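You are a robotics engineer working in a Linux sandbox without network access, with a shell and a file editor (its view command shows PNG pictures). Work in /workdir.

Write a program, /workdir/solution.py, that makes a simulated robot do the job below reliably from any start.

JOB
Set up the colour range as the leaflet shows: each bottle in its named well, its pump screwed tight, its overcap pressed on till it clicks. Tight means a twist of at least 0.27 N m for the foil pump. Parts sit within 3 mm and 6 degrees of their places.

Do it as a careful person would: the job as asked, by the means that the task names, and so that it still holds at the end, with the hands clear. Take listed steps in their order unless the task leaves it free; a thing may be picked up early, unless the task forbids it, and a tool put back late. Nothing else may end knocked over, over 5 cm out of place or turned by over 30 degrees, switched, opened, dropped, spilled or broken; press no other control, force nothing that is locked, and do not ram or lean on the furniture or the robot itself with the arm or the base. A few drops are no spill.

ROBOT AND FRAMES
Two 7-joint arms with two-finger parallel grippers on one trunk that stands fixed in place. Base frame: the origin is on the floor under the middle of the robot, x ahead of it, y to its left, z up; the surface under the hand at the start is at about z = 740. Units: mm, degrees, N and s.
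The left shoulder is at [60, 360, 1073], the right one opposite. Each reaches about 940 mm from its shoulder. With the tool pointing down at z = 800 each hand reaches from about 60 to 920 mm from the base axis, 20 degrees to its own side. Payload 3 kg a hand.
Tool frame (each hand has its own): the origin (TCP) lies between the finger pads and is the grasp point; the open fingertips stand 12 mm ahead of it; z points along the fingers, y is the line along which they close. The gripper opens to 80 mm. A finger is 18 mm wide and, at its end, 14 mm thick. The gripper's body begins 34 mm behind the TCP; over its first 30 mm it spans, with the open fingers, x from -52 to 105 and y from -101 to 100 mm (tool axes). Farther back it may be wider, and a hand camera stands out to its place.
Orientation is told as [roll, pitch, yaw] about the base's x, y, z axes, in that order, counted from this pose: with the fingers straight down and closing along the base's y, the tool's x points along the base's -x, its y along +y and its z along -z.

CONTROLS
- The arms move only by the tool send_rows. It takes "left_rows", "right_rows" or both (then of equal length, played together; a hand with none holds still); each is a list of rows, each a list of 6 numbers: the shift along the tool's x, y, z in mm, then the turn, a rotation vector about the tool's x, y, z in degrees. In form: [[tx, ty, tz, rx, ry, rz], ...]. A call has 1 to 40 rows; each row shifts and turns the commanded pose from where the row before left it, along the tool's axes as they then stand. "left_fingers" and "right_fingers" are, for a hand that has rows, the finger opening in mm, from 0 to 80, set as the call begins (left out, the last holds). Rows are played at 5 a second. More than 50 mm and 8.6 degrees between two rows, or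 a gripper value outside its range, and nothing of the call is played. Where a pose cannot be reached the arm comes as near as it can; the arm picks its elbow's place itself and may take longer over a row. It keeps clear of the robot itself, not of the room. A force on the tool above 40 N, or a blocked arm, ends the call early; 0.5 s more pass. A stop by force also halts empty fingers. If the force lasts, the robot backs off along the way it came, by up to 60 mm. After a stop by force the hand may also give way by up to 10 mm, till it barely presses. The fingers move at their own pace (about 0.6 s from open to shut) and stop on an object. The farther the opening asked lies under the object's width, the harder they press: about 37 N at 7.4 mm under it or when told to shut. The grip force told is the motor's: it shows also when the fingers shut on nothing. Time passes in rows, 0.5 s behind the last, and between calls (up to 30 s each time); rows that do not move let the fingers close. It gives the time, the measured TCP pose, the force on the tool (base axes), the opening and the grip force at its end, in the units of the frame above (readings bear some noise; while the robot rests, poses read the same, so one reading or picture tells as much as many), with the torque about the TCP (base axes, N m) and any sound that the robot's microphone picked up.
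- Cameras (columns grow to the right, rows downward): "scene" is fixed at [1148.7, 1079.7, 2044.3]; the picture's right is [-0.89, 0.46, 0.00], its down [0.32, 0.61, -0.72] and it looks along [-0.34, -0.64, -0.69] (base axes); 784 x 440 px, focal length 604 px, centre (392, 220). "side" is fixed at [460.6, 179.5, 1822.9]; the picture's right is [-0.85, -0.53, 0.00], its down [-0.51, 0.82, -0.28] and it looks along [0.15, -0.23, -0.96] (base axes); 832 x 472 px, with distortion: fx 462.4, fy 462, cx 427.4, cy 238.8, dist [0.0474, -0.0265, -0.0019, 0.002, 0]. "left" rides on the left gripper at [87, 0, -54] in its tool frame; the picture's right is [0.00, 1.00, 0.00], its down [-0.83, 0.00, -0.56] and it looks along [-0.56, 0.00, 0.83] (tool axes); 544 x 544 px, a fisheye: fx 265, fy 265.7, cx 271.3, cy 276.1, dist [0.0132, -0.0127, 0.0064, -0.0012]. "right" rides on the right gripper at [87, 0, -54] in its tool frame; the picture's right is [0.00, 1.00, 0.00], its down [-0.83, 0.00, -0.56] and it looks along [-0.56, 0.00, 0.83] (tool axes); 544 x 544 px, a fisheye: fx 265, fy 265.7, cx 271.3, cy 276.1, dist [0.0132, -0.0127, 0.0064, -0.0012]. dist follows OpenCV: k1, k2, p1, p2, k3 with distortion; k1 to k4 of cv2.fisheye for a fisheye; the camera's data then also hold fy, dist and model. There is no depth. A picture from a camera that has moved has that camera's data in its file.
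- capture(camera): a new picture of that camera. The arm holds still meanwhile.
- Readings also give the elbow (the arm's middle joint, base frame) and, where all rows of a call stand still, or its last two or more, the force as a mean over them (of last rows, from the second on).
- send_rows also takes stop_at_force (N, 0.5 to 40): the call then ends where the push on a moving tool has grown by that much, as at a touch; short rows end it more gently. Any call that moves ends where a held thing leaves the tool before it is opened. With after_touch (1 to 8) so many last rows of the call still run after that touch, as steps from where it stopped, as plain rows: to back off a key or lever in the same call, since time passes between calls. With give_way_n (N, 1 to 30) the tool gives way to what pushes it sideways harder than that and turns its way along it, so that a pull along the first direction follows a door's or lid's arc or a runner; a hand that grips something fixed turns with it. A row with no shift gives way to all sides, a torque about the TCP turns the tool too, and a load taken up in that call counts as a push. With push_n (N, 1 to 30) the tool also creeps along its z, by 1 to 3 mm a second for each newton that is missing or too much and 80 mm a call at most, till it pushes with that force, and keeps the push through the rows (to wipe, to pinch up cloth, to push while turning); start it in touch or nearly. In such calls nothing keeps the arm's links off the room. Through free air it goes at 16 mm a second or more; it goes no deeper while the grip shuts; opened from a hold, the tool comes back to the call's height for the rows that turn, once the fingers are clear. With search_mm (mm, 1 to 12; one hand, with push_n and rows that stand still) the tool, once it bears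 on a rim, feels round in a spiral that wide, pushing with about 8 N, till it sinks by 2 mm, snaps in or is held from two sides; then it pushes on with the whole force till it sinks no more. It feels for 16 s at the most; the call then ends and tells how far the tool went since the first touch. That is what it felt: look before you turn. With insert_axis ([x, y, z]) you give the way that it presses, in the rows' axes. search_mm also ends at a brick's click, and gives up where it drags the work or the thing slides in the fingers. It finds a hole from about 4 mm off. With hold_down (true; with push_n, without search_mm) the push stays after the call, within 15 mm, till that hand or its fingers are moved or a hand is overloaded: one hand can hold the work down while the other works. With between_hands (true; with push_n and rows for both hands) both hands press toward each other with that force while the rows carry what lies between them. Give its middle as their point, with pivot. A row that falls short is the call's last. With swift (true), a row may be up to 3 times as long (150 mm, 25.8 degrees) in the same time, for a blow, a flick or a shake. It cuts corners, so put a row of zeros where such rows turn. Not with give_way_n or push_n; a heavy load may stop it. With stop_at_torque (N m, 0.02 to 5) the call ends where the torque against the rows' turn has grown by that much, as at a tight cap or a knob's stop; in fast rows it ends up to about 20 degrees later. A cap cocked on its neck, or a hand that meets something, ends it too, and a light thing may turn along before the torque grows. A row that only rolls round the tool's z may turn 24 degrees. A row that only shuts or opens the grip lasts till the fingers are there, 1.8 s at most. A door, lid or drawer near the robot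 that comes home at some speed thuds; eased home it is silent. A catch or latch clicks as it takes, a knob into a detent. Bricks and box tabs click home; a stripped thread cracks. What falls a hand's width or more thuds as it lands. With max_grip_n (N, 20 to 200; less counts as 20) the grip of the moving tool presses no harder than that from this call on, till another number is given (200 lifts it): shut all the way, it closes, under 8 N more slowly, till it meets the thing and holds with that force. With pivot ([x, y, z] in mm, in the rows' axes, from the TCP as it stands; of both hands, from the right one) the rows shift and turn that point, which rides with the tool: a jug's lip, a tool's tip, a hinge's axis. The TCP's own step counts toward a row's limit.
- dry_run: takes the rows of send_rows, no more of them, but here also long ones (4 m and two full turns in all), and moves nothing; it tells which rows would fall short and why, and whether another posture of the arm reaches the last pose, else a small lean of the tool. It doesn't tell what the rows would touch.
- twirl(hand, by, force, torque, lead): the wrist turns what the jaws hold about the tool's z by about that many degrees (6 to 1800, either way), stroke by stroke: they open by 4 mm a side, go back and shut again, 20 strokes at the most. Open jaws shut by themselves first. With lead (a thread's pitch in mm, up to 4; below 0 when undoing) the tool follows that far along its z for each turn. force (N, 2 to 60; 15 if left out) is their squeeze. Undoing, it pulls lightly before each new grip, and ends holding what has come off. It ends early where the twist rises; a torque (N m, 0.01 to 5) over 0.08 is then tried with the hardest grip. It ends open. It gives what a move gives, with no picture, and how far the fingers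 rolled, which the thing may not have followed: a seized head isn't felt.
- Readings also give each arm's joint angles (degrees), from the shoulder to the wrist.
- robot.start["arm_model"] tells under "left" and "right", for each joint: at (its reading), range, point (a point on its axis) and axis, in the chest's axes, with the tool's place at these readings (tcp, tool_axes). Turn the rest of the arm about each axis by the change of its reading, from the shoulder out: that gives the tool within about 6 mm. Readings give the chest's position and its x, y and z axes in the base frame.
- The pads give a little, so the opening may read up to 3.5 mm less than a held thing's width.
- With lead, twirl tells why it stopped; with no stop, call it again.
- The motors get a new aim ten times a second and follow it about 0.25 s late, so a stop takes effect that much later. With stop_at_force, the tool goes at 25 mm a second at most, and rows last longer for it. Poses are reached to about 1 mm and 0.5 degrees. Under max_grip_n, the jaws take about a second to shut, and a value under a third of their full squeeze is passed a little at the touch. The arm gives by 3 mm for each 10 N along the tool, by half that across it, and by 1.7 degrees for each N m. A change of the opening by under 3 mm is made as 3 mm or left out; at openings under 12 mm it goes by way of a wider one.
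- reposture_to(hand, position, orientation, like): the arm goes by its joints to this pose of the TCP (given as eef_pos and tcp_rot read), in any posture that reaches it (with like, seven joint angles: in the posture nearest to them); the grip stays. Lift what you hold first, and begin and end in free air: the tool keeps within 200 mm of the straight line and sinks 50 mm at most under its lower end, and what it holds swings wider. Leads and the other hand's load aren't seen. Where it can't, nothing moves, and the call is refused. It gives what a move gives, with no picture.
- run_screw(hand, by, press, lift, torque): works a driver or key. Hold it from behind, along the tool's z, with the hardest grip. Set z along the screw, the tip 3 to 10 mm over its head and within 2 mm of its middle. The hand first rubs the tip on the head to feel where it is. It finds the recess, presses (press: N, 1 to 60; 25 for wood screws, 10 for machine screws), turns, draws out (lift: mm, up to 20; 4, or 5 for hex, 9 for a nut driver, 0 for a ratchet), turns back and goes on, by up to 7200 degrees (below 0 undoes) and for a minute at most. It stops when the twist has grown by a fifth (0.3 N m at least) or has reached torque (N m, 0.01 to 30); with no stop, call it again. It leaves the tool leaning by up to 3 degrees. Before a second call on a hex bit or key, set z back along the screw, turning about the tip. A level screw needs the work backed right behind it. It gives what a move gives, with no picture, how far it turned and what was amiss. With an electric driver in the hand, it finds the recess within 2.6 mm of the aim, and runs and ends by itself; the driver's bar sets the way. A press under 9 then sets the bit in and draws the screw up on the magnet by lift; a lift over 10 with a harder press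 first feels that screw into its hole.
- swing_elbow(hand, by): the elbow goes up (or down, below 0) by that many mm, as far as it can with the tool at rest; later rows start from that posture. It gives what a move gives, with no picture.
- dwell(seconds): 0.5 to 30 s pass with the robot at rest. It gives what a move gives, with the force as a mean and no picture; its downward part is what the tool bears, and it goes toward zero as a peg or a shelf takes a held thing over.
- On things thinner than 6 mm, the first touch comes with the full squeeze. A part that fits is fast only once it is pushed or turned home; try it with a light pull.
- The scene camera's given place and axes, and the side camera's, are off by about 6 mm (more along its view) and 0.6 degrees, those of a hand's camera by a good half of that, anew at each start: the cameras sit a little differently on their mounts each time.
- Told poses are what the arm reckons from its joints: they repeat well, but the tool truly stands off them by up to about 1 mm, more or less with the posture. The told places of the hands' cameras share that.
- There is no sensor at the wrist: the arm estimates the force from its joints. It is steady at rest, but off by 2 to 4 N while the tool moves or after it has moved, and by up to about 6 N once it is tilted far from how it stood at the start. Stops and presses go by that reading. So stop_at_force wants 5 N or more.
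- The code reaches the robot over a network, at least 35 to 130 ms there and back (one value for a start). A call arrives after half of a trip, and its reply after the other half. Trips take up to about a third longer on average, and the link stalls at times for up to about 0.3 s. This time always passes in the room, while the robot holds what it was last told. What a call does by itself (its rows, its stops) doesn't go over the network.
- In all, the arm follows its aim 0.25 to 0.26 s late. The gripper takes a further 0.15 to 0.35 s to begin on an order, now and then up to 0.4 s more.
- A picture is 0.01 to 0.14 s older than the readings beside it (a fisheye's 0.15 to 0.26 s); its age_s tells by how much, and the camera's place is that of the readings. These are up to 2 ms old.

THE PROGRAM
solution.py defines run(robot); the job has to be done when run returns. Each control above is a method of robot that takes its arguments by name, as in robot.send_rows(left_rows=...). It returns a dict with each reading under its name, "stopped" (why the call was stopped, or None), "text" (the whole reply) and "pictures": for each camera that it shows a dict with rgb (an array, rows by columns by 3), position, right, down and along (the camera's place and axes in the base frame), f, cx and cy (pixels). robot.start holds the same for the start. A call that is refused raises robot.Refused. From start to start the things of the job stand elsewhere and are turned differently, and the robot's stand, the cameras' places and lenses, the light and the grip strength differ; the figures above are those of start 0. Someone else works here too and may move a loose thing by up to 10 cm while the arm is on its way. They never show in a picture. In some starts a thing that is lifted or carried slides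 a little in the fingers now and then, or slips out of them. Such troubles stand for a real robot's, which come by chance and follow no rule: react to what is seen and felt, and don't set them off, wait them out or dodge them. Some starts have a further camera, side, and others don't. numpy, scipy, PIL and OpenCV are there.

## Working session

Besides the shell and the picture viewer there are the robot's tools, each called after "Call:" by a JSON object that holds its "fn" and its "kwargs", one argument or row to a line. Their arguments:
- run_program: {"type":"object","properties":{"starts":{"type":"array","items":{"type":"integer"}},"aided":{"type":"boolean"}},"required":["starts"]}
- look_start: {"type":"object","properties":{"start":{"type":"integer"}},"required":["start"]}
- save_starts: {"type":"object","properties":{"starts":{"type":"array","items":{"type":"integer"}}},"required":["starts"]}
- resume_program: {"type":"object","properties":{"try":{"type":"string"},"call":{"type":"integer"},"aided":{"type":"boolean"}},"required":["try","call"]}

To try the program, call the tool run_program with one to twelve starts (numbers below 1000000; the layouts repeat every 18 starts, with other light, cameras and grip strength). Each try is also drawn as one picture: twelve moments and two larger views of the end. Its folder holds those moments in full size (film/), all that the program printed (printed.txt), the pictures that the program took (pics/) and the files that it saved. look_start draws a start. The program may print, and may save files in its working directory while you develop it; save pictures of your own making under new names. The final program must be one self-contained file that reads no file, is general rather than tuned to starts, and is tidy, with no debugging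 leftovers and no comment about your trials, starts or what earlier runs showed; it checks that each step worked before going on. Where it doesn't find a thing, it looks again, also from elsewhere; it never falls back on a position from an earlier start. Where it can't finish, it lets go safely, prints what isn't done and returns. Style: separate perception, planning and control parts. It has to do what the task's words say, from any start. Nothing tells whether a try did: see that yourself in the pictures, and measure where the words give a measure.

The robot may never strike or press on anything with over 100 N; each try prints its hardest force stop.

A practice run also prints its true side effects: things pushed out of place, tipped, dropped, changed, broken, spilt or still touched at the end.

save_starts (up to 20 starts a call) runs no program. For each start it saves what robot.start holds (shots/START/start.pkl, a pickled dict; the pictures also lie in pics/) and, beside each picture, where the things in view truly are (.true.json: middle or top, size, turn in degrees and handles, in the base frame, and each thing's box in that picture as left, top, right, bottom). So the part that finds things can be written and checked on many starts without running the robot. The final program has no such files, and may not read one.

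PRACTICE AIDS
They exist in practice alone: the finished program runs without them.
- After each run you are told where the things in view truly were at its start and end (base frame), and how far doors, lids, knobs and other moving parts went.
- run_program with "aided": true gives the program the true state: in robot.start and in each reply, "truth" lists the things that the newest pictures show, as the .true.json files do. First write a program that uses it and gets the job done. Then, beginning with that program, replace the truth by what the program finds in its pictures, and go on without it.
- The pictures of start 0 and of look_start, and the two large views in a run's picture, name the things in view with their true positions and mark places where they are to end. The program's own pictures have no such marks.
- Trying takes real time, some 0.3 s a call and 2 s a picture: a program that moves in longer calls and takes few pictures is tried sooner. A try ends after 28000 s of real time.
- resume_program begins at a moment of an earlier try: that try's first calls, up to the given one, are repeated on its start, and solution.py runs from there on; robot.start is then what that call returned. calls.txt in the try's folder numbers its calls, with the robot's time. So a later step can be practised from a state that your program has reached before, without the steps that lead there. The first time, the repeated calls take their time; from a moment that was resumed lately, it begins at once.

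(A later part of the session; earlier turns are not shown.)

```bash
cd /workdir; cat src/e4_job.py
```

```text
class Job:
    """The order of the work, and what to do when a step goes wrong."""
    TRIES = 6

    def __init__(self, robot):
        self.arms = Arms(robot)
        self.eyes = Eyes(self.arms)
        self.skills = Skills(self.arms, self.eyes)
        self.lost = None    # a part that has just gone missing

    @property
    def world(self):
        return self.arms.world

    @property
    def handling(self):
        return self.skills.handling

    def work(self):
        """All bottles first, then all pumps, then all overcaps. Where a step fails twice, the other wells go first."""
        self.eyes.get_bearings()
        steps = {CLOSED: self.put_back, BOTTLE: self.stand_bottle, PUMP: self.fit_pump, CAP: self.fit_cap}
        failures = Counter()
        while due := [well for well in self.world.wells if well.due and failures[well, well.due] < self.TRIES]:
            well = min(due, key=lambda well: (SHAPES.index(well.due), failures[well, well.due] // 2))
            shape = well.due
            failures[well, shape] += not self.attempt(steps[shape], well)
        for well in self.world.wells:
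            well.doubted = True
            self.attempt(self.review, well) or self.attempt(self.review, well)

    def attempt(self, step, well):
        """Clears up after the last trouble, if there was one, and does a step at a well; tells whether that went well."""
        try:
            self.free_hand()
            if self.lost is not None:
                lost, self.lost = self.lost, None
                self.eyes.search_near(lost)
            step(well)
            return True
        except Trouble as trouble:
            print(f"{trouble}; trying anew")
            self.lost = trouble.part if isinstance(trouble, Gone) else self.lost
            for other in self.world.wells:
                other.doubted = True
            return False

    def review(self, well):
        """If it is in doubt, makes sure that a well's bottle stands upright."""
        for _ in range(3):
            if well.parts and well.doubted:
                handle = self.eyes.leaning(well)
                well.doubted = well.leans = handle is not None
                if well.leans:
                    print(f"the {well.name} bottle leans; standing it upright")
                    self.skills.set_upright(well, handle)

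    def free_hand(self):
        """After a step that broke off: the hand lets go of what it only grips, and sets down what it carries."""
        hand = self.arms.hands[self.arms.active]
        if hand.load is not None and not hand.squeezing:
            self.lost = self.skills.release(hand)
        hand.ease()
        if hand.load is not None:
            self.arms.rise(hand)
            self.skills.put_down(hand, self.handling.refuge(hand.side, hand.load, hand.pose, hand.joints, self.arms.relief()))
        elif hand.squeezing:
            hand.open(hand.width + 12)

    def loose(self, shape):
        """The loose parts of a shape, after a search for those that are missing."""
        self.eyes.search(shape)
        return self.world.all_loose(shape)

    def final_relief(self, without=None):
        """The table as it will be when the last overcap is fetched."""
        return Relief(self.world, self.world.finished() + [cap for cap in self.world.all_loose(CAP) if cap is not without])

    def lay_aside(self, part, goal, shun=(), limit=math.inf):
        """Moves a part to a free spot from which it can be brought to the goal, if there is a way under that cost."""
        now = self.arms.relief(without=[part])
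        later = self.final_relief(part) if part.shape is CAP else now
        transfer = self.handling.detour(part, goal, now, later, self.goal_relief(goal), shun)
        if transfer is None or transfer.cost > limit:
            return False
        self.skills.put_down(self.skills.pick(transfer), transfer.goal)
        return True

    def goal_relief(self, goal):
        return self.arms.relief(without=[part for part in self.world.parts
                                         if part.shape not in BOTTLES and part.distance(goal.foot) < 8])

    def within_reach(self, part):
        """Whether a grip fits the part even with all the wells filled."""
        others = [other for other in self.world.loose if other is not part]
        return self.handling.pick_cost(part, Relief(self.world, others + self.world.finished())) < math.inf

    def clearings(self, part):
        """Runs of wells that can be emptied, the shortest first; each with the table as it then is round the part."""
        movable = [well for well in self.world.wells if well.parts and (well.tight or not well.has(PUMP))]
        runs = [[]] + [movable[first:last] for first, last in itertools.combinations(range(len(movable) + 1), 2)]
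        return [(wells, self.arms.relief(without=[part] + [other for well in wells for other in well.parts]))
                for wells in sorted(runs, key=len)]

    def make_room(self, part, plan):
        """Takes as few bottles out of their wells as it needs for `plan` to find a way; tells that way, or None."""
        for wells, relief in self.clearings(part):
            if plan(relief):
                for well in wells:
                    bottle = well.give_up()
                    self.world.loose.append(bottle)
                    self.lay_aside(bottle, well.seat(bottle.shape), [part])
                return plan(self.arms.relief(without=[part]))
        return None

    def free_up(self, part, goal):
        """Does what helps to free a part that is hemmed in: lays it aside, or else rolls it a little. Tells if it did."""
        def detour(relief):
            return self.handling.pick_cost(part, relief) < math.inf and self.handling.detour(part, goal, relief, relief, relief)

        if self.make_room(part, detour):
            return self.lay_aside(part, goal)
        way = self.handling.way_to_roll(part, self.clearings(part)[-1][1])
        if way is None:
            return False
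        stroke = Skills.ROLLING_STROKE * way
        stop = self.make_room(part, lambda relief: self.handling.on_crest(part, stroke, relief))
        if stop:
            self.skills.roll_along(part, stop, stroke)
            self.eyes.search_near(part)
        return bool(stop)

    def fetch(self, choose, well, shape):
        """Picks up one of the parts that `choose` gives, in a grip in which it can be put into its seat at the well."""
        goal = well.seat(shape)
        for detours in range(3):
            parts = choose()
            if not parts:
                raise Trouble(f"no {shape.name} is found for the {well.name} well")
            parts = [part for part in parts if not part.lying and part.distance(well.floor) < 8] or parts
            reliefs = {part: self.arms.relief(without=[part]) for part in parts}
            best = cheapest(self.handling.transfer(part, [goal], reliefs[part], self.goal_relief(goal)) for part in parts)
            if best and (best.cost < Handling.EASY or detours):
                break
            part = min(parts, key=lambda part: self.handling.pick_cost(part, reliefs[part]))
            if detours == 2 or not self.lay_aside(part, goal, limit=best.cost - 1 if best else math.inf):
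                break
        if best is None:
            for _ in range(4):
                parts = choose()
                if any(self.within_reach(part) for part in parts) or not any(self.free_up(part, goal) for part in parts):
                    break
            raise Trouble(f"no {shape.name} could be brought straight to the {well.name} well")
        return self.skills.pick(best)

    def rescue_caps(self, well):
        """Moves the overcaps that would be out of reach once the wells are filled, and the bottles that hinder that."""
        wells = dict(zip(WELL_NAMES, self.world.wells))
        for cap in self.world.all_loose(CAP) if self.eyes.fruitless[CAP] else self.loose(CAP):
            if cap.distance(well.floor) < 200 and self.handling.pick_cost(cap, self.final_relief(cap)) > Handling.CRAMPED:
                for bottle in sorted(self.world.all_loose(BOTTLE), key=lambda bottle: bottle.distance(cap.middle)) + [None]:
                    if self.lay_aside(cap, wells["blue"].finished()[2]) or not bottle or bottle.distance(cap.middle) > 190:
                        break
                    self.lay_aside(bottle, wells[bottle.colour].seat(BOTTLE), [cap])

    def put_back(self, well):
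        """Stands a well's own bottle in it, bare or closed."""
        shape = well.due
        hand = self.fetch(lambda: [bottle for bottle in self.loose(shape) if bottle.colour == well.name], well, shape)
        self.skills.insert(hand, well)

    def stand_bottle(self, well):
        self.eyes.search(BOTTLE)
        self.rescue_caps(well)
        self.put_back(well)

    def next_pumps(self):
        """A pump that lies about, before those that hang nearest to the plinth."""
        return sorted(self.loose(PUMP), key=lambda pump: (not pump.lying, pump.distance(self.world.station.p)))[:2]

    def fit_pump(self, well):
        self.eyes.search(PUMP)
        self.review(well)
        if not well.has(PUMP):
            hand = self.fetch(self.next_pumps, well, PUMP)
            self.skills.insert(hand, well)
        self.skills.screw(well)

    def oriented_caps(self):
        for cap in self.loose(CAP):
            if not cap.oriented:
                self.eyes.orient(cap)
        return self.world.all_loose(CAP)

    def fit_cap(self, well):
        self.eyes.search(CAP)
        self.review(well)
        if not well.has(CAP):
            hand, snaps = self.fetch(self.oriented_caps, well, CAP), self.arms.link.snaps
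            self.skills.insert(hand, well)
            well.clicked = self.arms.link.snaps > snaps
        if not well.clicked:
            self.skills.press(well)

    def finish(self):
        """Lets go, takes both hands out of the way, and tells what is left undone."""
        if self.world is None:
            print("Not done: nothing was set up.")
            return
        for _ in range(3):
            try:
                self.free_hand()
                for side in SIDES:
                    self.arms.park(side)
                break
            except Trouble as trouble:
                print(trouble)
        lacks = {CLOSED: "no bottle", BOTTLE: "no bottle", PUMP: "no tight pump", CAP: "no clicked overcap"}
        undone = [f"the {well.name} well has {lacks[well.due]}" for well in self.world.wells if well.due]
        undone += [f"the {well.name} bottle leans" for well in self.world.wells if well.leans]
        print(f"Not done: {'; '.join(undone)}." if undone else "The colour range is set up.")


def run(robot):
    job = Job(robot)
    try:
        job.work()
    except Exception as trouble:    # whatever stops the work, the hands still have to let go safely
        print(f"Cannot go on: {trouble}")
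    job.finish()
```

```bash
cd /workdir; cat src/c2_grips.py
```

```text
class Fit(NamedTuple):
    """How the fingers take a shape."""
    height: float       # of the tool over its foot, in an untilted grip
    lowest: float       # how near to its foot they may come
    width: float
    opening: float
    squeezes: tuple     # gently first, so that the part finds its place between them
    leeway: float = 2.5     # between them and the ground that the part lies on


FITS = {BOTTLE: Fit(118.0, 106.5, 22.4, 42.0, (20.0, 200.0)), PUMP: Fit(18.0, 4.5, 27.0, 41.0, (20.0, 200.0)),
        CAP: Fit(16.0, 4.5, 23.0, 37.0, (20.0,))}
FITS[CLOSED] = FITS[PUMP]._replace(height=PUMP_TIGHT + FITS[PUMP].height, lowest=PUMP_TIGHT)
BY_BODY = FITS[BOTTLE]._replace(width=36.4, opening=46.0, squeezes=(20.0,), leeway=12.0)
BY_HEAD = FITS[PUMP]._replace(lowest=30.5, width=15.4, opening=29.0, squeezes=(20.0,))
BY_ENDS = FITS[CAP]._replace(width=CAP.top)
BY_RIMS = FITS[CAP]._replace(width=34.5, opening=46.0)
SPINS = np.arange(0.0, 360.0, 15.0)


class Grip(NamedTuple):
    """A way to hold a part: where it then is in the tool's frame, how the fingers take it, and what speaks against it."""
    held: Part
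    fit: Fit
    cost: float


def grip_across(shape, tilt, along, fit, cost):
    """A grip across the axis, so far from the foot. Untilted, the hand comes from the top; tilted, it spares the ground."""
    sine, cosine = math.sin(math.radians(tilt)), math.cos(math.radians(tilt))
    ahead = max(0.0, FINGER_AHEAD * abs(sine) + FINGER_HALF * abs(cosine) + fit.leeway - shape.radius) * (abs(tilt) >= 45)
    axis = np.array([sine, 0.0, -cosine])
    foot = ahead * np.array([np.sign(tilt) * cosine, 0.0, abs(sine)]) - along * axis
    return Grip(Part(shape, foot, axis), fit, cost + abs(tilt) / 60)


def upper_grip(shape, tilt, fit, cost=0.0):
    """A grip that leaves the part's foot free to be put together with the others."""
    slant = math.radians(abs(tilt))
    along = fit.lowest + FINGER_AHEAD * abs(math.cos(slant)) + FINGER_HALF * math.sin(slant) if tilt else fit.height
    return grip_across(shape, tilt, along if abs(tilt) <= 90 else shape.top - along, fit, cost)


def grip_askew(skew, tilt, aside, fit):
    """A grip on a lying overcap that is turned in the fingers: so far that they meet its rims, or its ends."""
    axes = turn([0, 1, 0], tilt) @ turn(UP, skew)
    middle = np.array([aside, 0.0, 6.5])
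    return Grip(Part(CAP, middle - CAP.top / 2 * axes[:, 0], axes[:, 0]), fit, 4.0 + abs(aside) / 3 + 8.0 * (fit is BY_RIMS))


def both_ways(*tilts):
    return [sign * tilt for tilt in tilts for sign in (1, -1)]


def grips_for(shape):
    """The usual grips, and those that only serve to get a part out of an awkward place."""
    grips = [upper_grip(shape, tilt, FITS[shape], 2.0 * (shape is PUMP and tilt != 0))
             for tilt in [0] + both_ways(15, 30, 45, 52, 60, 68, 75, 90)]
    if shape in BOTTLES:
        grips += [grip_across(shape, tilt, 30.0, BY_BODY, 3.0) for tilt in both_ways(90, 105, 120)]
        grips += [grip_across(shape, tilt, 72.0, BY_BODY, 6.0) for tilt in both_ways(75, 90)]
    if shape is PUMP:
        grips += [upper_grip(PUMP, tilt, BY_HEAD, 6.0) for tilt in both_ways(52, 60, 75, 90)]
    if shape is CAP:
        grips += [upper_grip(CAP, tilt, FITS[CAP]) for tilt in both_ways(105, 120, 135, 150) + [180]]
        grips += [grip_across(CAP, tilt, along, FITS[CAP], 3.0) for tilt in both_ways(75, 105) for along in (7.0, 21.0)]
        grips += [grip_askew(skew, 0.0, aside, BY_ENDS) for skew in both_ways(90.0) for aside in (0.0, 5.0, -5.0)]
        grips += [grip_askew(skew, tilt, 0.0, BY_RIMS) for skew in both_ways(32.0, 48.0, 64.0) for tilt in (0.0, 22.0, -22.0)]
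    return grips


def holding(helds, part):
    """The tool's poses in which each of the held parts coincides with the part: a full turn round its axis."""
    axes, feet = np.array([held.axis for held in helds]), np.array([held.foot for held in helds])
    R = frame(part.axis, across(part.axis)) @ turn(UP, SPINS) @ np.swapaxes(frame(axes, across(axes)), 1, 2)[:, None]
    return Pose((part.foot - (R @ feet[:, None, :, None])[..., 0]).reshape(-1, 3), R.reshape(-1, 3, 3))


def aligned(pose, held, part):
    """The pose nearest to the given one in which the held part coincides with the part."""
    axis = pose.R @ held.axis
    R = turn(np.cross(axis, part.axis), angle_between(axis, part.axis)) @ pose.R
    return Pose(part.foot - R @ held.foot, R)


class Transfer(NamedTuple):
    """One hand takes a part in a grip and brings it to a goal."""
    part: Part
    goal: Part
    grip: Grip
    pick: Stop
    cost: float


def cheapest(choices):
    return min(filter(None, choices), key=lambda choice: choice.cost, default=None)


class Handling:
    """Plans how parts get from where they are to where they belong, if need be by way of a free spot on the mat."""
    SPOTS = grid(np.arange(-175, 70, 30), np.arange(-110, 380, 30), [0])
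    EASY, CRAMPED = 8.0, 9.0    # costs: of a transfer that needs no better one, and of a grip that has too little room

    def __init__(self, planner, world):
        self.planner, self.world = planner, world

    def _rate(self, side, grips, part, relief):
        """Poses, costs and postures, by grip and by spin, for having the part where it is."""
        poses = holding([grip.held for grip in grips], part)
        openings = np.repeat([grip.fit.opening for grip in grips], len(SPINS))
        cost, q = np.full(len(poses.p), np.inf), np.zeros((len(poses.p), 7))
        rise = -relief.gap(np.vstack(part.hulls()), TRAVEL)
        skew = np.abs(poses.R[:, 2, 1])
        for opening in set(openings):
            level = np.flatnonzero((openings == opening) & (skew < 0.4))
            if len(level):
                cost[level], q[level] = self.planner.rate(side, poses.at(level), relief, opening, rise)
        cost += 30 * skew * part.lying
        return poses, cost.reshape(len(grips), -1), q.reshape(len(grips), -1, 7)

    def _grip_costs(self, side, part, relief):
        return self._rate(side, grips_for(part.shape), part, relief)[1].min(1)

    def pick_cost(self, part, relief):
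        own = [grip.cost for grip in grips_for(part.shape)]
        return min((self._grip_costs(side, part, relief) + own).min() for side in SIDES)

    def transfer(self, part, goals, at_part, at_goal, penalties=itertools.repeat(0.0)):
        """The cheapest way for one hand to bring the part to one of the goals, or None."""
        choices = []
        for side in SIDES:
            grips = grips_for(part.shape)
            grips = list(itertools.compress(grips, np.isfinite(self._grip_costs(side, part, at_part))))
            if not grips:
                continue
            own = np.array([grip.cost for grip in grips])
            poses, picks, q_pick = self._rate(side, grips, part, at_part)
            for goal, penalty in zip(goals, penalties):
                _, puts, q_put = self._rate(side, grips, goal, at_goal)
                cost = (picks + own[:, None])[:, :, None] + puts[:, None] + \
                    0.5 * np.abs(q_pick[:, :, None] - q_put[:, None]).max(-1)
                i, j, k = np.unravel_index(cost.argmin(), cost.shape)
                if np.isfinite(cost[i, j, k]):
                    pick = Stop(side, poses.at(i * len(SPINS) + j), q_pick[i, j], picks[i, j])
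                    choices.append(Transfer(part, goal, grips[i], pick, cost[i, j, k] + penalty))
        return cheapest(choices)

    def way_out(self, part):
        """The first move of a part that is picked up. A pump's tube comes out of the rack or a bottle lengthwise."""
        tube = self.world.station.inner(part.point(np.linspace(PUMP.bottom, 0, 10)))
        if part.shape is PUMP and (not part.lying or RACK.holds(tube).any()):
            return (20 - PUMP.bottom) * unit(part.axis + max(0.0, 0.45 - part.axis[2]) * UP)
        return 20 * UP

    def put(self, side, held, goal, relief, now):
        """The best stop at which a hand has what it holds at the goal, or None."""
        poses, cost, q = self._rate(side, [Grip(held, FITS[held.shape], 0.0)], goal, relief)
        cost = cost[0] + 0.5 * np.abs(q[0] - now).max(1)
        index = int(cost.argmin())
        return Stop(side, poses.at(index), q[0, index], cost[index]) if np.isfinite(cost[index]) else None

    def way_to_roll(self, part, relief):
        """The direction in which a short roll takes a lying part to where a grip fits, or None."""
        for reach in both_ways(12, 24, 36) * part.lying:
            way = np.sign(reach) * unit(np.cross(UP, part.axis))
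            rest = at_rest(self.world, part.shape, True, [*(part.middle + abs(reach) * way)[:2], bearing(part.axis)])
            if abs(rest.middle[2] - part.middle[2]) < 12 and self.pick_cost(rest, relief) < math.inf:
                return way
        return None

    def on_crest(self, part, stroke, relief):
        """The best stop at which the shut fingertips bear on a lying part, with room for the stroke; or None."""
        crest = part.point(np.mean(part.shape.widest[:2])) + (part.shape.radius + FINGER_AHEAD) * UP
        poses = Pose(np.tile(crest - stroke / 5, (len(SPINS), 1)), frame(-UP, heading(SPINS)))
        onward = {side: self.planner.rate(side, poses.shifted(stroke), relief, 0.0)[0] for side in SIDES}
        return cheapest(self.planner.best(side, poses, relief, 0.0, Chain.EASY, onward[side]) for side in SIDES)

    def free_spots(self, part, shun):
        """A few spots of the mat, as far from the other parts and from each other as can be."""
        local = self.SPOTS[~PLINTH.holds(self.SPOTS, 55) & ~RACK.holds(self.SPOTS, 100)]
        spots = self.world.station.outer(local)
        room = np.minimum(130, 0.6 * part.distance(spots) + 30)
        free = np.ones(len(spots), bool)
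        for other in self.world.parts + self.world.avoided + [well.finished()[0] for well in self.world.wells]:
            if other is not part:
                room = np.minimum(room, other.distance(spots) + 45 * (other.lying or other.shape is CAP))
                free &= other.distance(spots) > (170 if other in shun else other.shape.radius + 28)
        chosen = []
        for spot in spots[free][np.argsort((0.05 * np.abs(local[:, 1]) - room)[free], kind="stable")]:
            if len(chosen) < 6 and all(np.linalg.norm(spot - other) > 75 for other in chosen):
                chosen.append(spot)
        return chosen

    def rests(self, part, relief, shun=()):
        """Ways for the part to rest on the mat, clear of everything, or in the rack."""
        ways = [(False, 0)] * (part.shape is not PUMP and part.oriented)
        ways += [(True, angle) for angle in range(0, 360, 45)] * (part.shape not in BOTTLES or part.lying)
        rests = []
        for spot, (lying, angle) in itertools.product(self.free_spots(part, shun), ways):
            rest = at_rest(self.world, part.shape, lying, [*spot[:2], angle])
            core = rest.point(np.linspace(rest.shape.bottom, rest.shape.top, 12)) + 2 * UP
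            if relief.gap(core, RESTING) >= 0 and MAT.holds(self.world.station.inner(core), -15).all():
                rests.append(rest)
        rests += [rest.turned_round() for rest in rests if part.shape is CAP and part.axis[2] < 0 and not rest.lying]
        return rests + [Part(PUMP, slot) for slot in self.world.free_slots() if part.shape is PUMP]

    def upsetting_cost(self, rest, relief):
        """If an overcap stands upside down there: the cost of a grip so slanting that it can be laid on its side."""
        if not rest.upside_down:
            return 0.0
        slanting = [grip for grip in grips_for(CAP) if 0.1 < grip.held.axis[2] < 0.6]
        return min(20.0, *(self._rate(side, slanting, rest, relief)[1].min() for side in SIDES))

    def refuge(self, side, held, pose, now, relief):
        """The rest, upright if it can be, at which a hand best sets down what it holds."""
        stops = [(self.put(side, held, rest, relief, now), rest) for rest in self.rests(held.carried_by(pose), relief)]
        costs = [(stop.cost + 8.0 * (1 - rest.axis[2]) + self.upsetting_cost(rest, relief), index)
                 for index, (stop, rest) in enumerate(stops) if stop]
        if not costs:
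            raise Trouble(f"there is no free spot for the {held}")
        return stops[min(costs)[1]][1]

    def detour(self, part, goal, now, later, at_goal, shun=()):
        """The first leg of a way to the goal by a free spot, with the cost of both legs; or None."""
        own = np.array([grip.cost for grip in grips_for(part.shape)])
        ends = {side: self._grip_costs(side, goal, at_goal) + own for side in SIDES}
        rests = self.rests(part, now, shun)
        onward = [min(40.0, *((self._grip_costs(side, rest, later) + ends[side]).min() for side in SIDES)) +
                  2.0 * rest.lying + self.upsetting_cost(rest, later) for rest in rests]
        return self.transfer(part, rests, now, now, onward)
```

```bash
cd /workdir; cat src/e3_skills.py; cat src/e1_crew.py
```

```text
class Skills:
    """What one hand does with one part, each step checked by sight or by feel."""
    STANDOFF, ROLLING_STROKE = 30.0, 25.0
    # How far above its seat each part first meets what it goes into or onto.
    ENTRY = {CLOSED: -WELL_FLOOR, BOTTLE: -WELL_FLOOR, PUMP: BOTTLE.top - PUMP_SEATED - PUMP.bottom,
             CAP: PUMP.top - CAP_RESTING}
    # Where else to try, in mm from the aim, when a part catches there.
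    OFFSETS = np.vstack([np.zeros(3), 2.8 * heading(np.arange(0.0, 360, 60)), 4.85 * heading(np.arange(30.0, 390, 60))])
    RUBS = (2.2, 3.2, 2.6, 3.6, 2.2, 3.2, 4.0)    # how widely to rub a part on a rim, time after time
    SEATED = 5.5                                  # what stays lower than this over its seat is past the rim
    SCREW_PUSH, CAP_PUSH, TIGHT_TWIST = 33.0, 32.0, 0.3

    def __init__(self, arms, eyes):
        self.arms, self.eyes = arms, eyes

    @property
    def world(self):
        return self.arms.world

    @property
    def handling(self):
        return Handling(self.arms.planner, self.world)

    def pick(self, transfer):
        """Takes the part in the planned grip, after a look from above and another from close by."""
        part, grip, fit = transfer.part, transfer.grip, transfer.grip.fit
        hand = self.arms.go_above(transfer.pick, fit.opening)
        self.eyes.confirm(part, [self.eyes.view(hand)])
        hand.move(aligned(transfer.pick.pose, grip.held, part).raised(self.STANDOFF))
        self.eyes.confirm(part, [self.eyes.view(hand)], 3.0)
        pose = aligned(transfer.pick.pose, grip.held, part)
        hand.move(pose.raised(self.STANDOFF - 4))
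        if hand.sink(pose.p) > 2 or not hand.grasp(fit):
            raise self.world.forget(part)
        held = part.seen_from(hand.pose)
        if abs(grip.held.axis[1]) < 0.25:
            held.foot, held.axis = held.foot * [1, 0, 1], unit(held.axis * [1, 0, 1])
        self.world.loose.remove(part)
        self.world.carried.append(held)
        hand.load = held
        hand.move(hand.aim.shifted(self.handling.way_out(part)))
        return hand

    def bring_over(self, hand, goal, height, well=None):
        """Carries the load to that height over its goal, with a look at how it sits in the fingers. Tells the views."""
        relief = self.arms.relief(without=well.parts[1:] if well else [])
        stop = self.handling.put(hand.side, hand.load, goal, relief, hand.joints)
        if stop is None:
            raise Trouble(f"the {hand.side} hand cannot put the {hand.load} down as it holds it")
        self.arms.go_above(stop)
        views = [self.eyes.view(hand)]
        self.eyes.check_grip(hand, views)
        hand.move(aligned(stop.pose, hand.load, goal).raised(height))
        return views + [self.eyes.view(hand)]

    def put_down(self, hand, goal):
        """Sets the load down at a free spot."""
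        self.world.avoided.append(goal)
        self.bring_over(hand, goal, 15 - goal.shape.bottom * (not goal.lying))
        if hand.sink(aligned(hand.aim, hand.load, goal).p - 4 * UP) > 16:
            raise Trouble(f"something is in the way of the {hand.load}")
        self.world.avoided.remove(goal)
        part = self.release(hand)
        part.move_to(goal)
        self.world.loose.append(part)
        self.leave(hand)

    def release(self, hand):
        """Opens the fingers; tells where the part then is."""
        part = hand.load.carried_by(hand.pose)
        hand.open(max(FITS[part.shape].opening, hand.width + 12))
        self.world.carried.clear()
        return part

    def leave(self, hand):
        hand.move(hand.aim.raised(45))

    def roll_along(self, part, stop, stroke):
        """Rolls a lying part under the fingertips, which takes it half as far as they go. It has to be found anew."""
        hand = self.arms.go_above(stop, 0.0)
        hand.move(stop.pose.raised(8))
        hand.sink(stop.pose.p - 4 * UP)
        hand.wipe(stroke)
        self.world.forget(part)
        self.leave(hand)

    def lower(self, hand, seat, offset=0.0):
        """Lowers the load toward its seat till it touches; tells how far above the seat it stays."""
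        return hand.sink(aligned(hand.aim, hand.load, seat).p + offset - 3 * UP) - 3

    def insert(self, hand, well):
        """Brings the load down into its seat at the well, and lets it stand there."""
        shape = hand.load.shape
        short, entered = self.ENTRY[shape] + 9, self.ENTRY[shape] - 6
        views = self.bring_over(hand, well.seat(shape), short + 3, well)
        seen = not well.parts or self.eyes.measure(well, views)
        for offset in self.OFFSETS:
            hand.move(aligned(hand.aim, hand.load, well.seat(shape)).shifted(offset).raised(short))
            short = self.lower(hand, well.seat(shape), offset)
            if short < -2.5 and not seen and not well.tight:
                raise well.lose()
            for radius in self.RUBS:
                if shape not in BOTTLES and self.SEATED < short < entered:
                    short = self.work_in(hand, well, short, radius)
            if short < entered:
                return self.let_stand(hand, well, shape in BOTTLES or short <= self.SEATED)
            short += 3
            hand.shift(3 * UP)
        if shape is CAP:
            hand.load.move_to(hand.load.turned_round())
            raise Trouble(f"the overcap does not go over the pump at the {well.name} well, so it must be upside down")
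        raise Trouble(f"the {hand.load} does not find its way in at the {well.name} well")

    def work_in(self, hand, well, short, radius):
        """Works a pump or an overcap over the close-fitting rim that it rests on; tells how far above its seat it stays."""
        shape, pivot = hand.load.shape, hand.load.carried_by(hand.aim).foot
        swing = self.arms.planner.swing(hand.side, hand.aim, hand.joints, pivot, self.arms.relief(well.parts), hand.width)
        if hand.rub(pivot, swing, radius) < 1.5:
            hand.shift(3 * UP)
            views = [self.eyes.view(hand)]
            self.eyes.check_grip(hand, views)
            self.eyes.measure(well, views)
            hand.move(aligned(hand.aim, hand.load, well.seat(shape)).raised(short + 2))
        return self.lower(hand, well.seat(shape))

    def let_stand(self, hand, well, seated):
        """Lets go of a part at a well, and looks whether it stays in its seat."""
        seat, part = well.seat(hand.load.shape), self.release(hand)
        part.move_to(seat)
        well.take(part)
        self.leave(hand)
        if not seated:
            raise well.lose()
        if part.shape is not CLOSED:
            self.eyes.check_well(well, hand)

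    def upright_stop(self, well, height, opening):
        """Where the hand that can best do so stands upright at that height over a well."""
        relief, place = self.arms.relief(well.parts[1:]), well.parts[-1].foot * [1, 1, 0] + height * UP
        stops = [self.arms.planner.upright(hand.side, place, relief, opening, hand.joints) for hand in self.arms.hands.values()]
        stop = min(filter(None, stops), key=lambda stop: stop.cost + 2.5 * (stop.side != self.arms.active), default=None)
        if stop is None:
            raise Trouble(f"no hand can stand upright over the {well.name} well")
        return stop

    def screw(self, well):
        """Screws the pump down stroke by stroke. The push keeps the bottle from turning till the pump is tight."""
        pump, fit, planner = well.parts[1], FITS[PUMP], self.arms.planner
        stop = planner.wound_back(self.upright_stop(well, pump.foot[2] + fit.height, fit.opening))
        hand, chain = self.arms.go_above(stop, fit.opening), planner.chains[stop.side]
        seen = self.eyes.measure(well, [self.eyes.view(hand)])
        hand.move(Pose(pump.point(fit.height + 20), stop.pose.R))
        for _ in range(6):
            if abs(hand.sink(pump.point(fit.height))) > 2:
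                raise Trouble(f"the fingers met something at the {well.name} well")
            if not hand.grasp(fit):
                raise Trouble(f"the fingers did not close well on the pump at the {well.name} well") if seen else well.lose()
            self.twist(hand, well, chain.room(hand.joints)[1] - 5)
            hand.open(fit.opening)
            if well.tight:
                return self.leave(hand)
            hand.roll(10 - chain.room(hand.joints)[0], 20)
            hand.move(Pose(pump.point(fit.height + 2), frame(-UP, hand.aim.R[:, 0])))
        raise Trouble(f"the pump at the {well.name} well does not come tight")

    def twist(self, hand, well, stroke):
        """One stroke with the gripped pump. Once its thread is used up, it is tight if the twist rises far enough."""
        push, lowest, used_up = hand.push + self.SCREW_PUSH, hand.pose.p[2] - 8, well.turned > THREAD_TURN
        if used_up:
            hand.bear_down(well.floor, push, lowest)
            well.tight = "torque" in (hand.roll(40, 5, stop_at_torque=self.TIGHT_TWIST) or "")
            stroke = 80 if well.tight else stroke - 40
        for _ in range(2):
            hand.bear_down(well.floor, push, lowest)
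            if not hand.roll(stroke / 2, 8 if well.tight else 15, THREAD_LEAD * (not used_up)):
                well.turned += stroke / 2
        hand.ease()
        hand.move(Pose(well.floor * [1, 1, 0] + (hand.pose.p[2] + 0.5) * UP, frame(-UP, hand.aim.R[:, 0])), Hand.GENTLE)
        bottle, pump = well.parts
        bottle.foot = well.floor.copy()
        pump.foot = bottle.point(max(PUMP_SEATED - THREAD_LEAD * well.turned / 360, PUMP_TIGHT))

    def press(self, well):
        """Presses the overcap with the shut fingers till it clicks."""
        cap = well.parts[-1]
        stop = self.upright_stop(well, cap.foot[2] + CAP.top + FINGER_AHEAD, 0.0)
        hand = self.arms.go_above(stop, 0.0)
        hand.move(stop.pose.raised(10))
        idle, snaps = hand.push, self.arms.link.snaps
        short = hand.sink(stop.pose.p - 3 * UP)
        if short < 1.2:
            raise well.lose()
        if short > 7:
            cap = well.parts.pop().raised(short - 3)
            self.world.loose.append(cap.turned_round() if short > self.ENTRY[CAP] - 3 else cap)
            raise Trouble(f"the overcap at the {well.name} well stands too high")
        for share in (0.5, 0.75, 1.0):
            if self.arms.link.snaps == snaps:
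                hand.bear_down(cap.foot, idle + share * self.CAP_PUSH, stop.pose.p[2] - 6)
        hand.ease()
        well.clicked = self.arms.link.snaps > snaps
        self.leave(hand)
        if not well.clicked:
            raise Trouble(f"the overcap at the {well.name} well did not click")
        cap.foot[2] = well.parts[1].foot[2] + CAP_CLICKED

    def set_upright(self, well, handle):
        """Takes a bottle that leans in its well by its neck or its pump, and stands it upright."""
        upright, grip = well.finished()[well.parts.index(well.handle)], grips_for(handle.shape)[0]
        relief = self.arms.relief(without=well.parts)
        stop = cheapest(self.handling.put(hand.side, grip.held, handle, relief, hand.joints) for hand in self.arms.hands.values())
        if stop is None:
            raise Trouble(f"no hand can take the bottle that leans in the {well.name} well")
        above = stop._replace(pose=stop.pose.shifted(50 * handle.axis))
        hand = self.arms.go_above(above, grip.fit.opening)
        hand.move(above.pose)
        if hand.sink(stop.pose.p) < 2 and hand.grasp(grip.fit._replace(squeezes=grip.fit.squeezes[:1])):
            hand.move(aligned(stop.pose, grip.held, upright).raised(5), Hand.GENTLE)
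        hand.open(grip.fit.opening)
        hand.move(hand.aim.shifted(-50 * hand.aim.R[:, 2]))


# ======================================================================================
# The job: getting about, looking, handling, and the order of the work
# ======================================================================================

class Arms:
    """Both arms: one works while the other keeps out of its way."""

    def __init__(self, robot):
        self.link = Link(robot)
        self.hands = {side: Hand(self.link, side) for side in SIDES}
        self.planner = Planner(robot.start)
        self.world = None
        self.active = "left"

    def relief(self, without=()):
        return Relief(self.world, [part for part in self.world.parts if part not in without])

    def use(self, side):
        if self.active != side:
            self.park(SIDES[1 - SIDES.index(side)])
            self.active = side
        return self.hands[side]

    def park(self, side):
        hand, stop = self.hands[side], self.planner.parking(side)
        if np.linalg.norm(hand.pose.p - stop.pose.p) > 10 and not self._travel(stop):
            self.rise(hand, 90)
            if not (hand.reposture(stop.pose, stop.q) or hand.reposture(stop.pose)):
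                raise Trouble(f"the {side} arm finds no way to its parking place")

    def rise(self, hand, more=0.0):
        """Straight up, clear of everything."""
        lack = more - self.relief().gap(hand.pose.outer(hand_points(hand.width, hand.load)), TRAVEL)
        if lack > 1:
            hand.shift(lack * UP, Hand.BRISK)

    def straighten(self, hand):
        """Brings an elbow that has strayed sideways up again, if it can be done, so that it keeps off the walls."""
        if self.planner.elbow_up(hand.side, hand.pose, hand.joints) is not None:
            self.rise(hand, 40)
            q = self.planner.elbow_up(hand.side, hand.pose, hand.joints)
            if q is not None:
                hand.reposture(hand.pose, q)

    def _travel(self, stop, opening=None):
        hand = self.hands[stop.side]
        self.straighten(hand)
        ask = hand.aim, hand.joints, stop, self.relief(), hand_points(max(hand.width, opening or 0), hand.load)
        ways = [(self.planner.routes, Hand.FAST)]
        if hand.load is not None and hand.load.shape is not PUMP:     # a pump's tube keeps it high, whatever the way
            ways.insert(0, (self.planner.low_routes, Hand.LADEN))
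        for routes, step in ways:
            for path in routes(*ask):
                if hand.can_follow(path, stop.pose):
                    hand.travel(path, step, opening)
                    return True
        return False

    def go_above(self, stop, opening=None):
        """Brings a hand over a stop, at a height that is clear of everything; if need be, by way of its parking place."""
        hand = self.use(stop.side)
        if not self._travel(stop, opening):
            self.park(stop.side)
            hand.reposture(*self.planner.parking(stop.side)[1:3])
            if not self._travel(stop, opening):
                raise Trouble(f"no route for the {stop.side} arm")
        return hand
```

```bash
cd /workdir; cat src/a_model.py
```

```text
"""Sets up the colour range: bottles into their wells, pumps screwed tight, overcaps clicked on.

The file has five parts: the model of the things, perception, planning, control and the job.
Lengths are in mm, angles in degrees unless a name says otherwise, forces in N.
"""
import copy
import itertools
import math
import warnings
from collections import Counter
from dataclasses import dataclass, field, replace
from functools import cached_property
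from typing import NamedTuple

import cv2
import numpy as np
from scipy import ndimage
from scipy.optimize import least_squares, linear_sum_assignment
from scipy.spatial.transform import Rotation, Slerp

# ======================================================================================
# Model: geometry, and the shapes of the things and of the hand
# ======================================================================================

UP = np.array([0.0, 0.0, 1.0])
SIDES = ("left", "right")


class Trouble(Exception):
    """A step went wrong in a way that a fresh look and another try may mend."""


class Gone(Trouble):
    """A part is not where it should be."""

    def __init__(self, part):
        super().__init__(f"the {part} is not where it was")
        self.part = part


class Refusal(Trouble):
    """The robot would not take an order, and nothing has moved."""


class Stuck(Exception):
    """There is no way to go on with this step."""


def unit(v):
    v = np.asarray(v, float)
    return v / (np.linalg.norm(v, axis=-1, keepdims=True) + 1e-12)


def dot(a, b):
    return (a * b).sum(-1)


def heading(angle):
    """Level unit vector(s) at that angle from the x axis."""
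    a = np.radians(angle)
    return np.stack([np.cos(a), np.sin(a), np.zeros_like(a)], -1)


def bearing(v):
    return np.degrees(np.arctan2(v[..., 1], v[..., 0]))


def angle_between(a, b):
    return np.degrees(np.arccos(np.clip(dot(unit(a), unit(b)), -1, 1)))


def turn(axis, angle):
    """Rotation matrix (or matrices) about an axis."""
    return Rotation.from_rotvec(np.radians(angle)[..., None] * unit(axis)).as_matrix()


def frame(z, x):
    """Axes with that z, and with x as near to the given one as can be."""
    z = unit(z)
    x = unit(x - z * dot(x, z)[..., None])
    z = np.broadcast_to(z, x.shape)
    return np.stack([x, np.cross(z, x), z], -1)


def across(axis):
    """Some unit vector at a right angle to the axis: the most upward one, if it lies."""
    axis = np.asarray(axis, float)
    other = np.where(np.abs(axis[..., 2:]) < 0.9, UP, [1.0, 0.0, 0.0])
    return unit(other - axis * dot(other, axis)[..., None])


def grid(*axes):
    """All combinations of the given values, one to a row."""
    return np.stack(np.meshgrid(*axes, indexing="ij"), -1).reshape(-1, len(axes)).astype(float)


class Pose(NamedTuple):
    """A place and axes; both may have a leading dimension, for many poses at once."""
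    p: np.ndarray
    R: np.ndarray

    def at(self, index):
        return Pose(self.p[index], self.R[index])

    def shifted(self, by):
        return Pose(self.p + by, self.R)

    def raised(self, by):
        return self.shifted(np.asarray(by, float)[..., None] * UP)

    def outer(self, points):
        """From this frame into the base frame."""
        points = np.asarray(points, float)
        origin = self.p[:, None] if self.p.ndim == 2 and points.ndim == 2 else self.p
        return points @ np.swapaxes(self.R, -1, -2) + origin

    def inner(self, points):
        """From the base frame into this one."""
        return (points - self.p) @ self.R


class Shape(NamedTuple):
    """A turned part, as sections (from, to, radius at from, radius at to) along its axis."""
    name: str
    sections: tuple

    @property
    def bottom(self):
        return self.sections[0][0]

    @property
    def top(self):
        return self.sections[-1][1]

    @property
    def radius(self):
        return self.widest[2]

    @property
    def widest(self):
        return max(self.sections, key=lambda section: section[2] + section[3])


BOTTLE = Shape("bottle", ((0, 95, 18.7, 18.7), (95, 106, 18.7, 11), (106, 125, 11.2, 11.2)))
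PUMP = Shape("pump", ((-102, 0, 2, 2), (0, 21, 13.5, 13.5), (21, 30, 10, 10), (30, 44, 8, 8)))
CAP = Shape("overcap", ((0, 28, 11.5, 11.5),))
CLOSED = Shape("closed bottle", BOTTLE.sections[:2] + ((106, 130, 13.5, 13.5), (130, 157, 11.5, 11.5)))    # all in one
BOTTLES, SHAPES = (CLOSED, BOTTLE), (CLOSED, BOTTLE, PUMP, CAP)

# The station's frame has its origin on the plinth's top, in the middle well; y runs along the wells.
WELL_NAMES = ("black", "white", "blue", "amber", "clear")
WELLS = np.array([[0.0, 64.0 * (2 - i), 0.0] for i in range(5)])
WELL_RADIUS, WELL_FLOOR, WELL_PLAY, WELL_LEAN = 19.6, -17.0, 2.5, 3.0
RACK_SLOTS = np.array([[-117.3, -196.5 - 50 * i, 90.0] for i in range(5)])
PLINTH_HEIGHT = 775.0


class Box(NamedTuple):
    x0: float
    x1: float
    y0: float
    y1: float
    top: float

    @property
    def corners(self):
        return np.array([[self.x0, self.y0, self.top], [self.x1, self.y0, self.top],
                         [self.x1, self.y1, self.top], [self.x0, self.y1, self.top]])

    def holds(self, points, margin=0.0):
        x, y = points[..., 0], points[..., 1]
        return (x > self.x0 - margin) & (x < self.x1 + margin) & (y > self.y0 - margin) & (y < self.y1 + margin)


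TABLE = Box(-225, 568, -652, 650, -35)
MAT = Box(-214, 105, -440, 440, -25)
PLINTH = Box(-50, 34.7, -165.7, 165.7, 0)
RACK = Box(-141, -94, -424, -168, 90)
RACK_FOOT = Box(-149, -86, -424, -168, -20)
WALLS = (Box(-900, 900, -900, -655, 900), Box(570, 900, -900, 900, 900))
LEAFLET_WIDTH, LEAFLET_HEIGHT, LEAFLET_LEAN, LEAFLET_LEDGE = 421.0, 301.0, 30.0, 5.5

# Heights of one part's foot over that of the part that bears it.
PUMP_SEATED, PUMP_TIGHT = 113.5, 109.0
CAP_RESTING, CAP_CLICKED = 21.0, 20.0
RIM_CATCH = 10.0    # how much higher a pump or an overcap stands when it is caught on the rim that it should go over
THREAD_LEAD, THREAD_TURN = 3.0, 540.0

# The hand, in the tool's frame.
CAMERA_AT = np.array([87.0, 0.0, -54.0])
CAMERA_DIP = 56.0
FINGER_AHEAD, FINGER_HALF = 11.5, 9.0
PAD_OUTLINE = np.array([(9, 1, 9.1), (9, 9.2, 9.1), (9, 9.2, -5), (-9, 8.6, -5.5), (-9, 1, -5.5)])    # y from its face
HAND_BLOCKS = (((-19, 19), (-102, 102), (-48, -34)), ((-31, 31), (-102, 102), (-115, -48)),
               ((-53, -28), (-20, 20), (-85, -44)), ((75, 110), (-14, 14), (-85, -50)),
               ((28, 80), (-14, 14), (-105, -80)), ((-50, 88), (-62, 62), (-150, -115)),
               ((-44, 44), (-44, 44), (-292, -150)))


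def finger_blocks(opening):
    """Each finger as a slim tip and two thicker stretches behind it."""
    half = opening / 2
    steps = ((FINGER_HALF, 15, (-2, FINGER_AHEAD)), (10, 20, (-12, -2)), (10.5, 26, (-34, -12)))
    return tuple(((-x, x), tuple(sorted((side * half, side * (half + thick)))), z)
                 for side in (1, -1) for x, thick, z in steps)


@dataclass(eq=False)
class Part:
    """A bottle, pump or overcap: where its foot is, and which way its axis points from there."""
    shape: Shape
    foot: np.ndarray
    axis: np.ndarray = field(default_factory=UP.copy)
    colour: str = ""
    tints: np.ndarray = None    # of a bottle: how unlike each colour it looks
    oriented: bool = False      # of an overcap: whether its foot is known to be the open end

    def __str__(self):
        return f"{self.colour} {self.shape.name}".strip()

    def point(self, along):
        return self.foot + np.asarray(along, float)[..., None] * self.axis

    @property
    def middle(self):
        return self.point(self.shape.top / 2)

    @property
    def lying(self):
        return bool(abs(self.axis[2]) < 0.7)

    @property
    def upside_down(self):
        return bool(self.axis[2] <= -0.7)

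    def rings(self, along, radius, count=12):
        """Points on circles round the axis: one circle for each place along it."""
        axes = frame(self.axis, across(self.axis))
        circle = heading(np.arange(count) * 360 / count) @ axes.T
        return self.point(along)[:, None] + np.asarray(radius, float)[:, None, None] * circle

    def hulls(self):
        """The corners of each section."""
        return [self.rings([a, b], [ra, rb]).reshape(-1, 3) for a, b, ra, rb in self.shape.sections]

    def distance(self, points):
        """How far the points are from the part's axis, as seen from above."""
        start, span = self.point(self.shape.bottom)[:2], (self.shape.top - self.shape.bottom) * self.axis[:2]
        share = np.clip((points[..., :2] - start) @ span / (span @ span + 1e-9), 0, 1)
        return np.linalg.norm(points[..., :2] - start - share[..., None] * span, axis=-1)

    def overlaps(self, other):
        core = self.point(np.linspace(5, self.shape.top - 5, 6))
        return other.distance(core).min() < 0.7 * (self.shape.radius + other.shape.radius)

    def seen_from(self, pose):
        return replace(self, foot=pose.inner(self.foot), axis=self.axis @ pose.R)

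    def carried_by(self, pose):
        return replace(self, foot=pose.outer(self.foot), axis=pose.R @ self.axis)

    def move_to(self, other):
        self.foot, self.axis = other.foot, other.axis

    def turned_round(self):
        return replace(self, foot=self.point(self.shape.top), axis=-self.axis)

    def raised(self, by):
        return replace(self, foot=self.foot + by * UP)


@dataclass(eq=False)
class Well:
    """One well of the plinth, and how far its work has come."""
    name: str
    floor: np.ndarray
    parts: list = field(default_factory=list)
    away: list = field(default_factory=list)    # its parts, while they stand aside as one closed bottle
    turned: float = 0.0     # how far its pump has been screwed down
    tight: bool = False
    clicked: bool = False
    doubted: bool = False   # whether something has happened that may have tipped its bottle
    leans: bool = False

    def has(self, shape):
        return any(part.shape is shape for part in self.parts)

    @property
    def due(self):
        """The shape that is to be worked on next, or None."""
        if not self.parts:
            return CLOSED if self.away else BOTTLE
        return PUMP if not self.tight else CAP if not self.clicked else None

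    @property
    def handle(self):
        """The part by which all that stands in it can be held."""
        return self.parts[:2][-1]

    def seat(self, shape):
        """Where the next part, of that shape, comes to rest."""
        if shape in BOTTLES:
            return Part(shape, self.floor)
        return Part(shape, self.parts[-1].point(PUMP_SEATED if shape is PUMP else CAP_RESTING))

    def take(self, part):
        if part.shape is CLOSED:
            self.parts, self.away = self.away, []
        else:
            self.parts.append(part)

    def give_up(self):
        """Takes its bare or closed bottle off its books, and tells it."""
        bottle = replace(self.parts[0], shape=CLOSED if self.tight else BOTTLE)
        self.parts, self.away = [], self.parts if self.tight else []
        return bottle

    def lose(self):
        """Takes its top part off the books; tells the trouble that this is."""
        if len(self.parts) < 3:
            self.turned, self.tight = 0.0, False
        return Gone(self.parts.pop())

    def finished(self):
        """The three parts as they are to end."""
        heights = {BOTTLE: 0, PUMP: PUMP_TIGHT, CAP: PUMP_TIGHT + CAP_CLICKED}
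        return [Part(shape, self.floor + height * UP) for shape, height in heights.items()]


class World:
    """What is known of the table: the station, the leaflet, the loose parts and the wells."""

    def __init__(self, station):
        self.station = station
        self.leaflet = None
        self.loose, self.carried = [], []
        self.avoided = []       # rests at which a part could not be set down
        self.searched = False   # whether there is nowhere left to look for what is missing
        self.wells = [Well(name, station.outer(at + WELL_FLOOR * UP)) for name, at in zip(WELL_NAMES, WELLS)]

    @property
    def parts(self):
        return self.loose + [part for well in self.wells for part in well.parts]

    def finished(self):
        return [part for well in self.wells for part in well.finished()]

    def all_loose(self, shape):
        return [part for part in self.loose if part.shape is shape]

    def missing(self, shape):
        known = self.parts + self.carried + [part for well in self.wells for part in well.away]
        wanted = sum(shape is not CLOSED or bool(well.away) for well in self.wells)
        return wanted - sum(part.shape is shape for part in known)

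    def knows(self, part):
        """Whether the part takes the room of one that is known, other than by standing on it."""
        return any(part.overlaps(other) and abs(part.middle[2] - other.middle[2]) < 0.5 * other.shape.top for other in self.parts)

    def free_slots(self):
        """The holes of the rack in which no pump is known to hang."""
        return [slot for slot in self.station.outer(RACK_SLOTS)
                if all(np.linalg.norm(pump.foot - slot) > 20 for pump in self.all_loose(PUMP))]

    def waiting_for(self, shape):
        """The wells in which a part of that shape is the next to go."""
        return [well for well in self.wells if well.due is shape and not well.has(shape)]

    def perches(self, shape):
        """Where a part of that shape can be other than on the ground: in the rack, in a seat, or caught just over one."""
        seats = [well.seat(shape) for well in self.waiting_for(shape)]
        seats = [seat for seat in seats if not any(map(seat.overlaps, self.all_loose(shape)))]
        return seats + [seat.raised(RIM_CATCH) for seat in seats if shape not in BOTTLES] + \
            [Part(PUMP, slot) for slot in self.free_slots() if shape is PUMP]

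    def add(self, part):
        """Books a part that was found. A pump or an overcap that has fallen into its seat stays there."""
        for well in self.waiting_for(part.shape):
            if part.shape not in BOTTLES and np.linalg.norm(part.foot - well.seat(part.shape).foot) < RIM_CATCH / 2:
                return well.parts.append(well.seat(part.shape))
        self.loose.append(part)

    def forget(self, part):
        """Takes a loose part off the books; tells the trouble that this is."""
        self.loose.remove(part)
        return Gone(part)

    def ground(self, points):
        """The height of the table, mat or plinth under each point."""
        local = self.station.inner(points)
        top = np.where(PLINTH.holds(local), PLINTH.top, np.where(MAT.holds(local), MAT.top, TABLE.top))
        return self.station.p[2] + top

    def under_leaflet(self, points):
        stand = Box(0, 200, -LEAFLET_WIDTH / 2, LEAFLET_WIDTH / 2, 0)
        return np.zeros(len(points), bool) if self.leaflet is None else stand.holds(self.leaflet.inner(points))

    def leaflet_hulls(self):
        """The leaflet on its stand, as steps; till it is found, all the room that it may take."""
        if self.leaflet is None:
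            return [self.station.outer(Box(110 + 0.55 * up, 570, -450, 380, TABLE.top + up + 27).corners)
                    for up in range(0, 270, 27)]
        slope = math.tan(math.radians(LEAFLET_LEAN))
        top = LEAFLET_HEIGHT * math.cos(math.radians(LEAFLET_LEAN)) + 2
        half = LEAFLET_WIDTH / 2 + 3
        return [self.leaflet.outer(Box(slope * up - 4, 200, -half, half, up + top / 20).corners)
                for up in np.arange(20) * top / 20]

    def fixed_hulls(self):
        """What stands fixed; and, while a bottle is still to be found, all the room in which it may stand."""
        boxes = [PLINTH, RACK, RACK_FOOT, *WALLS]
        if self.missing(BOTTLE) and not self.searched:
            boxes.append(TABLE._replace(top=MAT.top + BOTTLE.top))
        return [self.station.outer(box.corners) for box in boxes] + self.leaflet_hulls()
```

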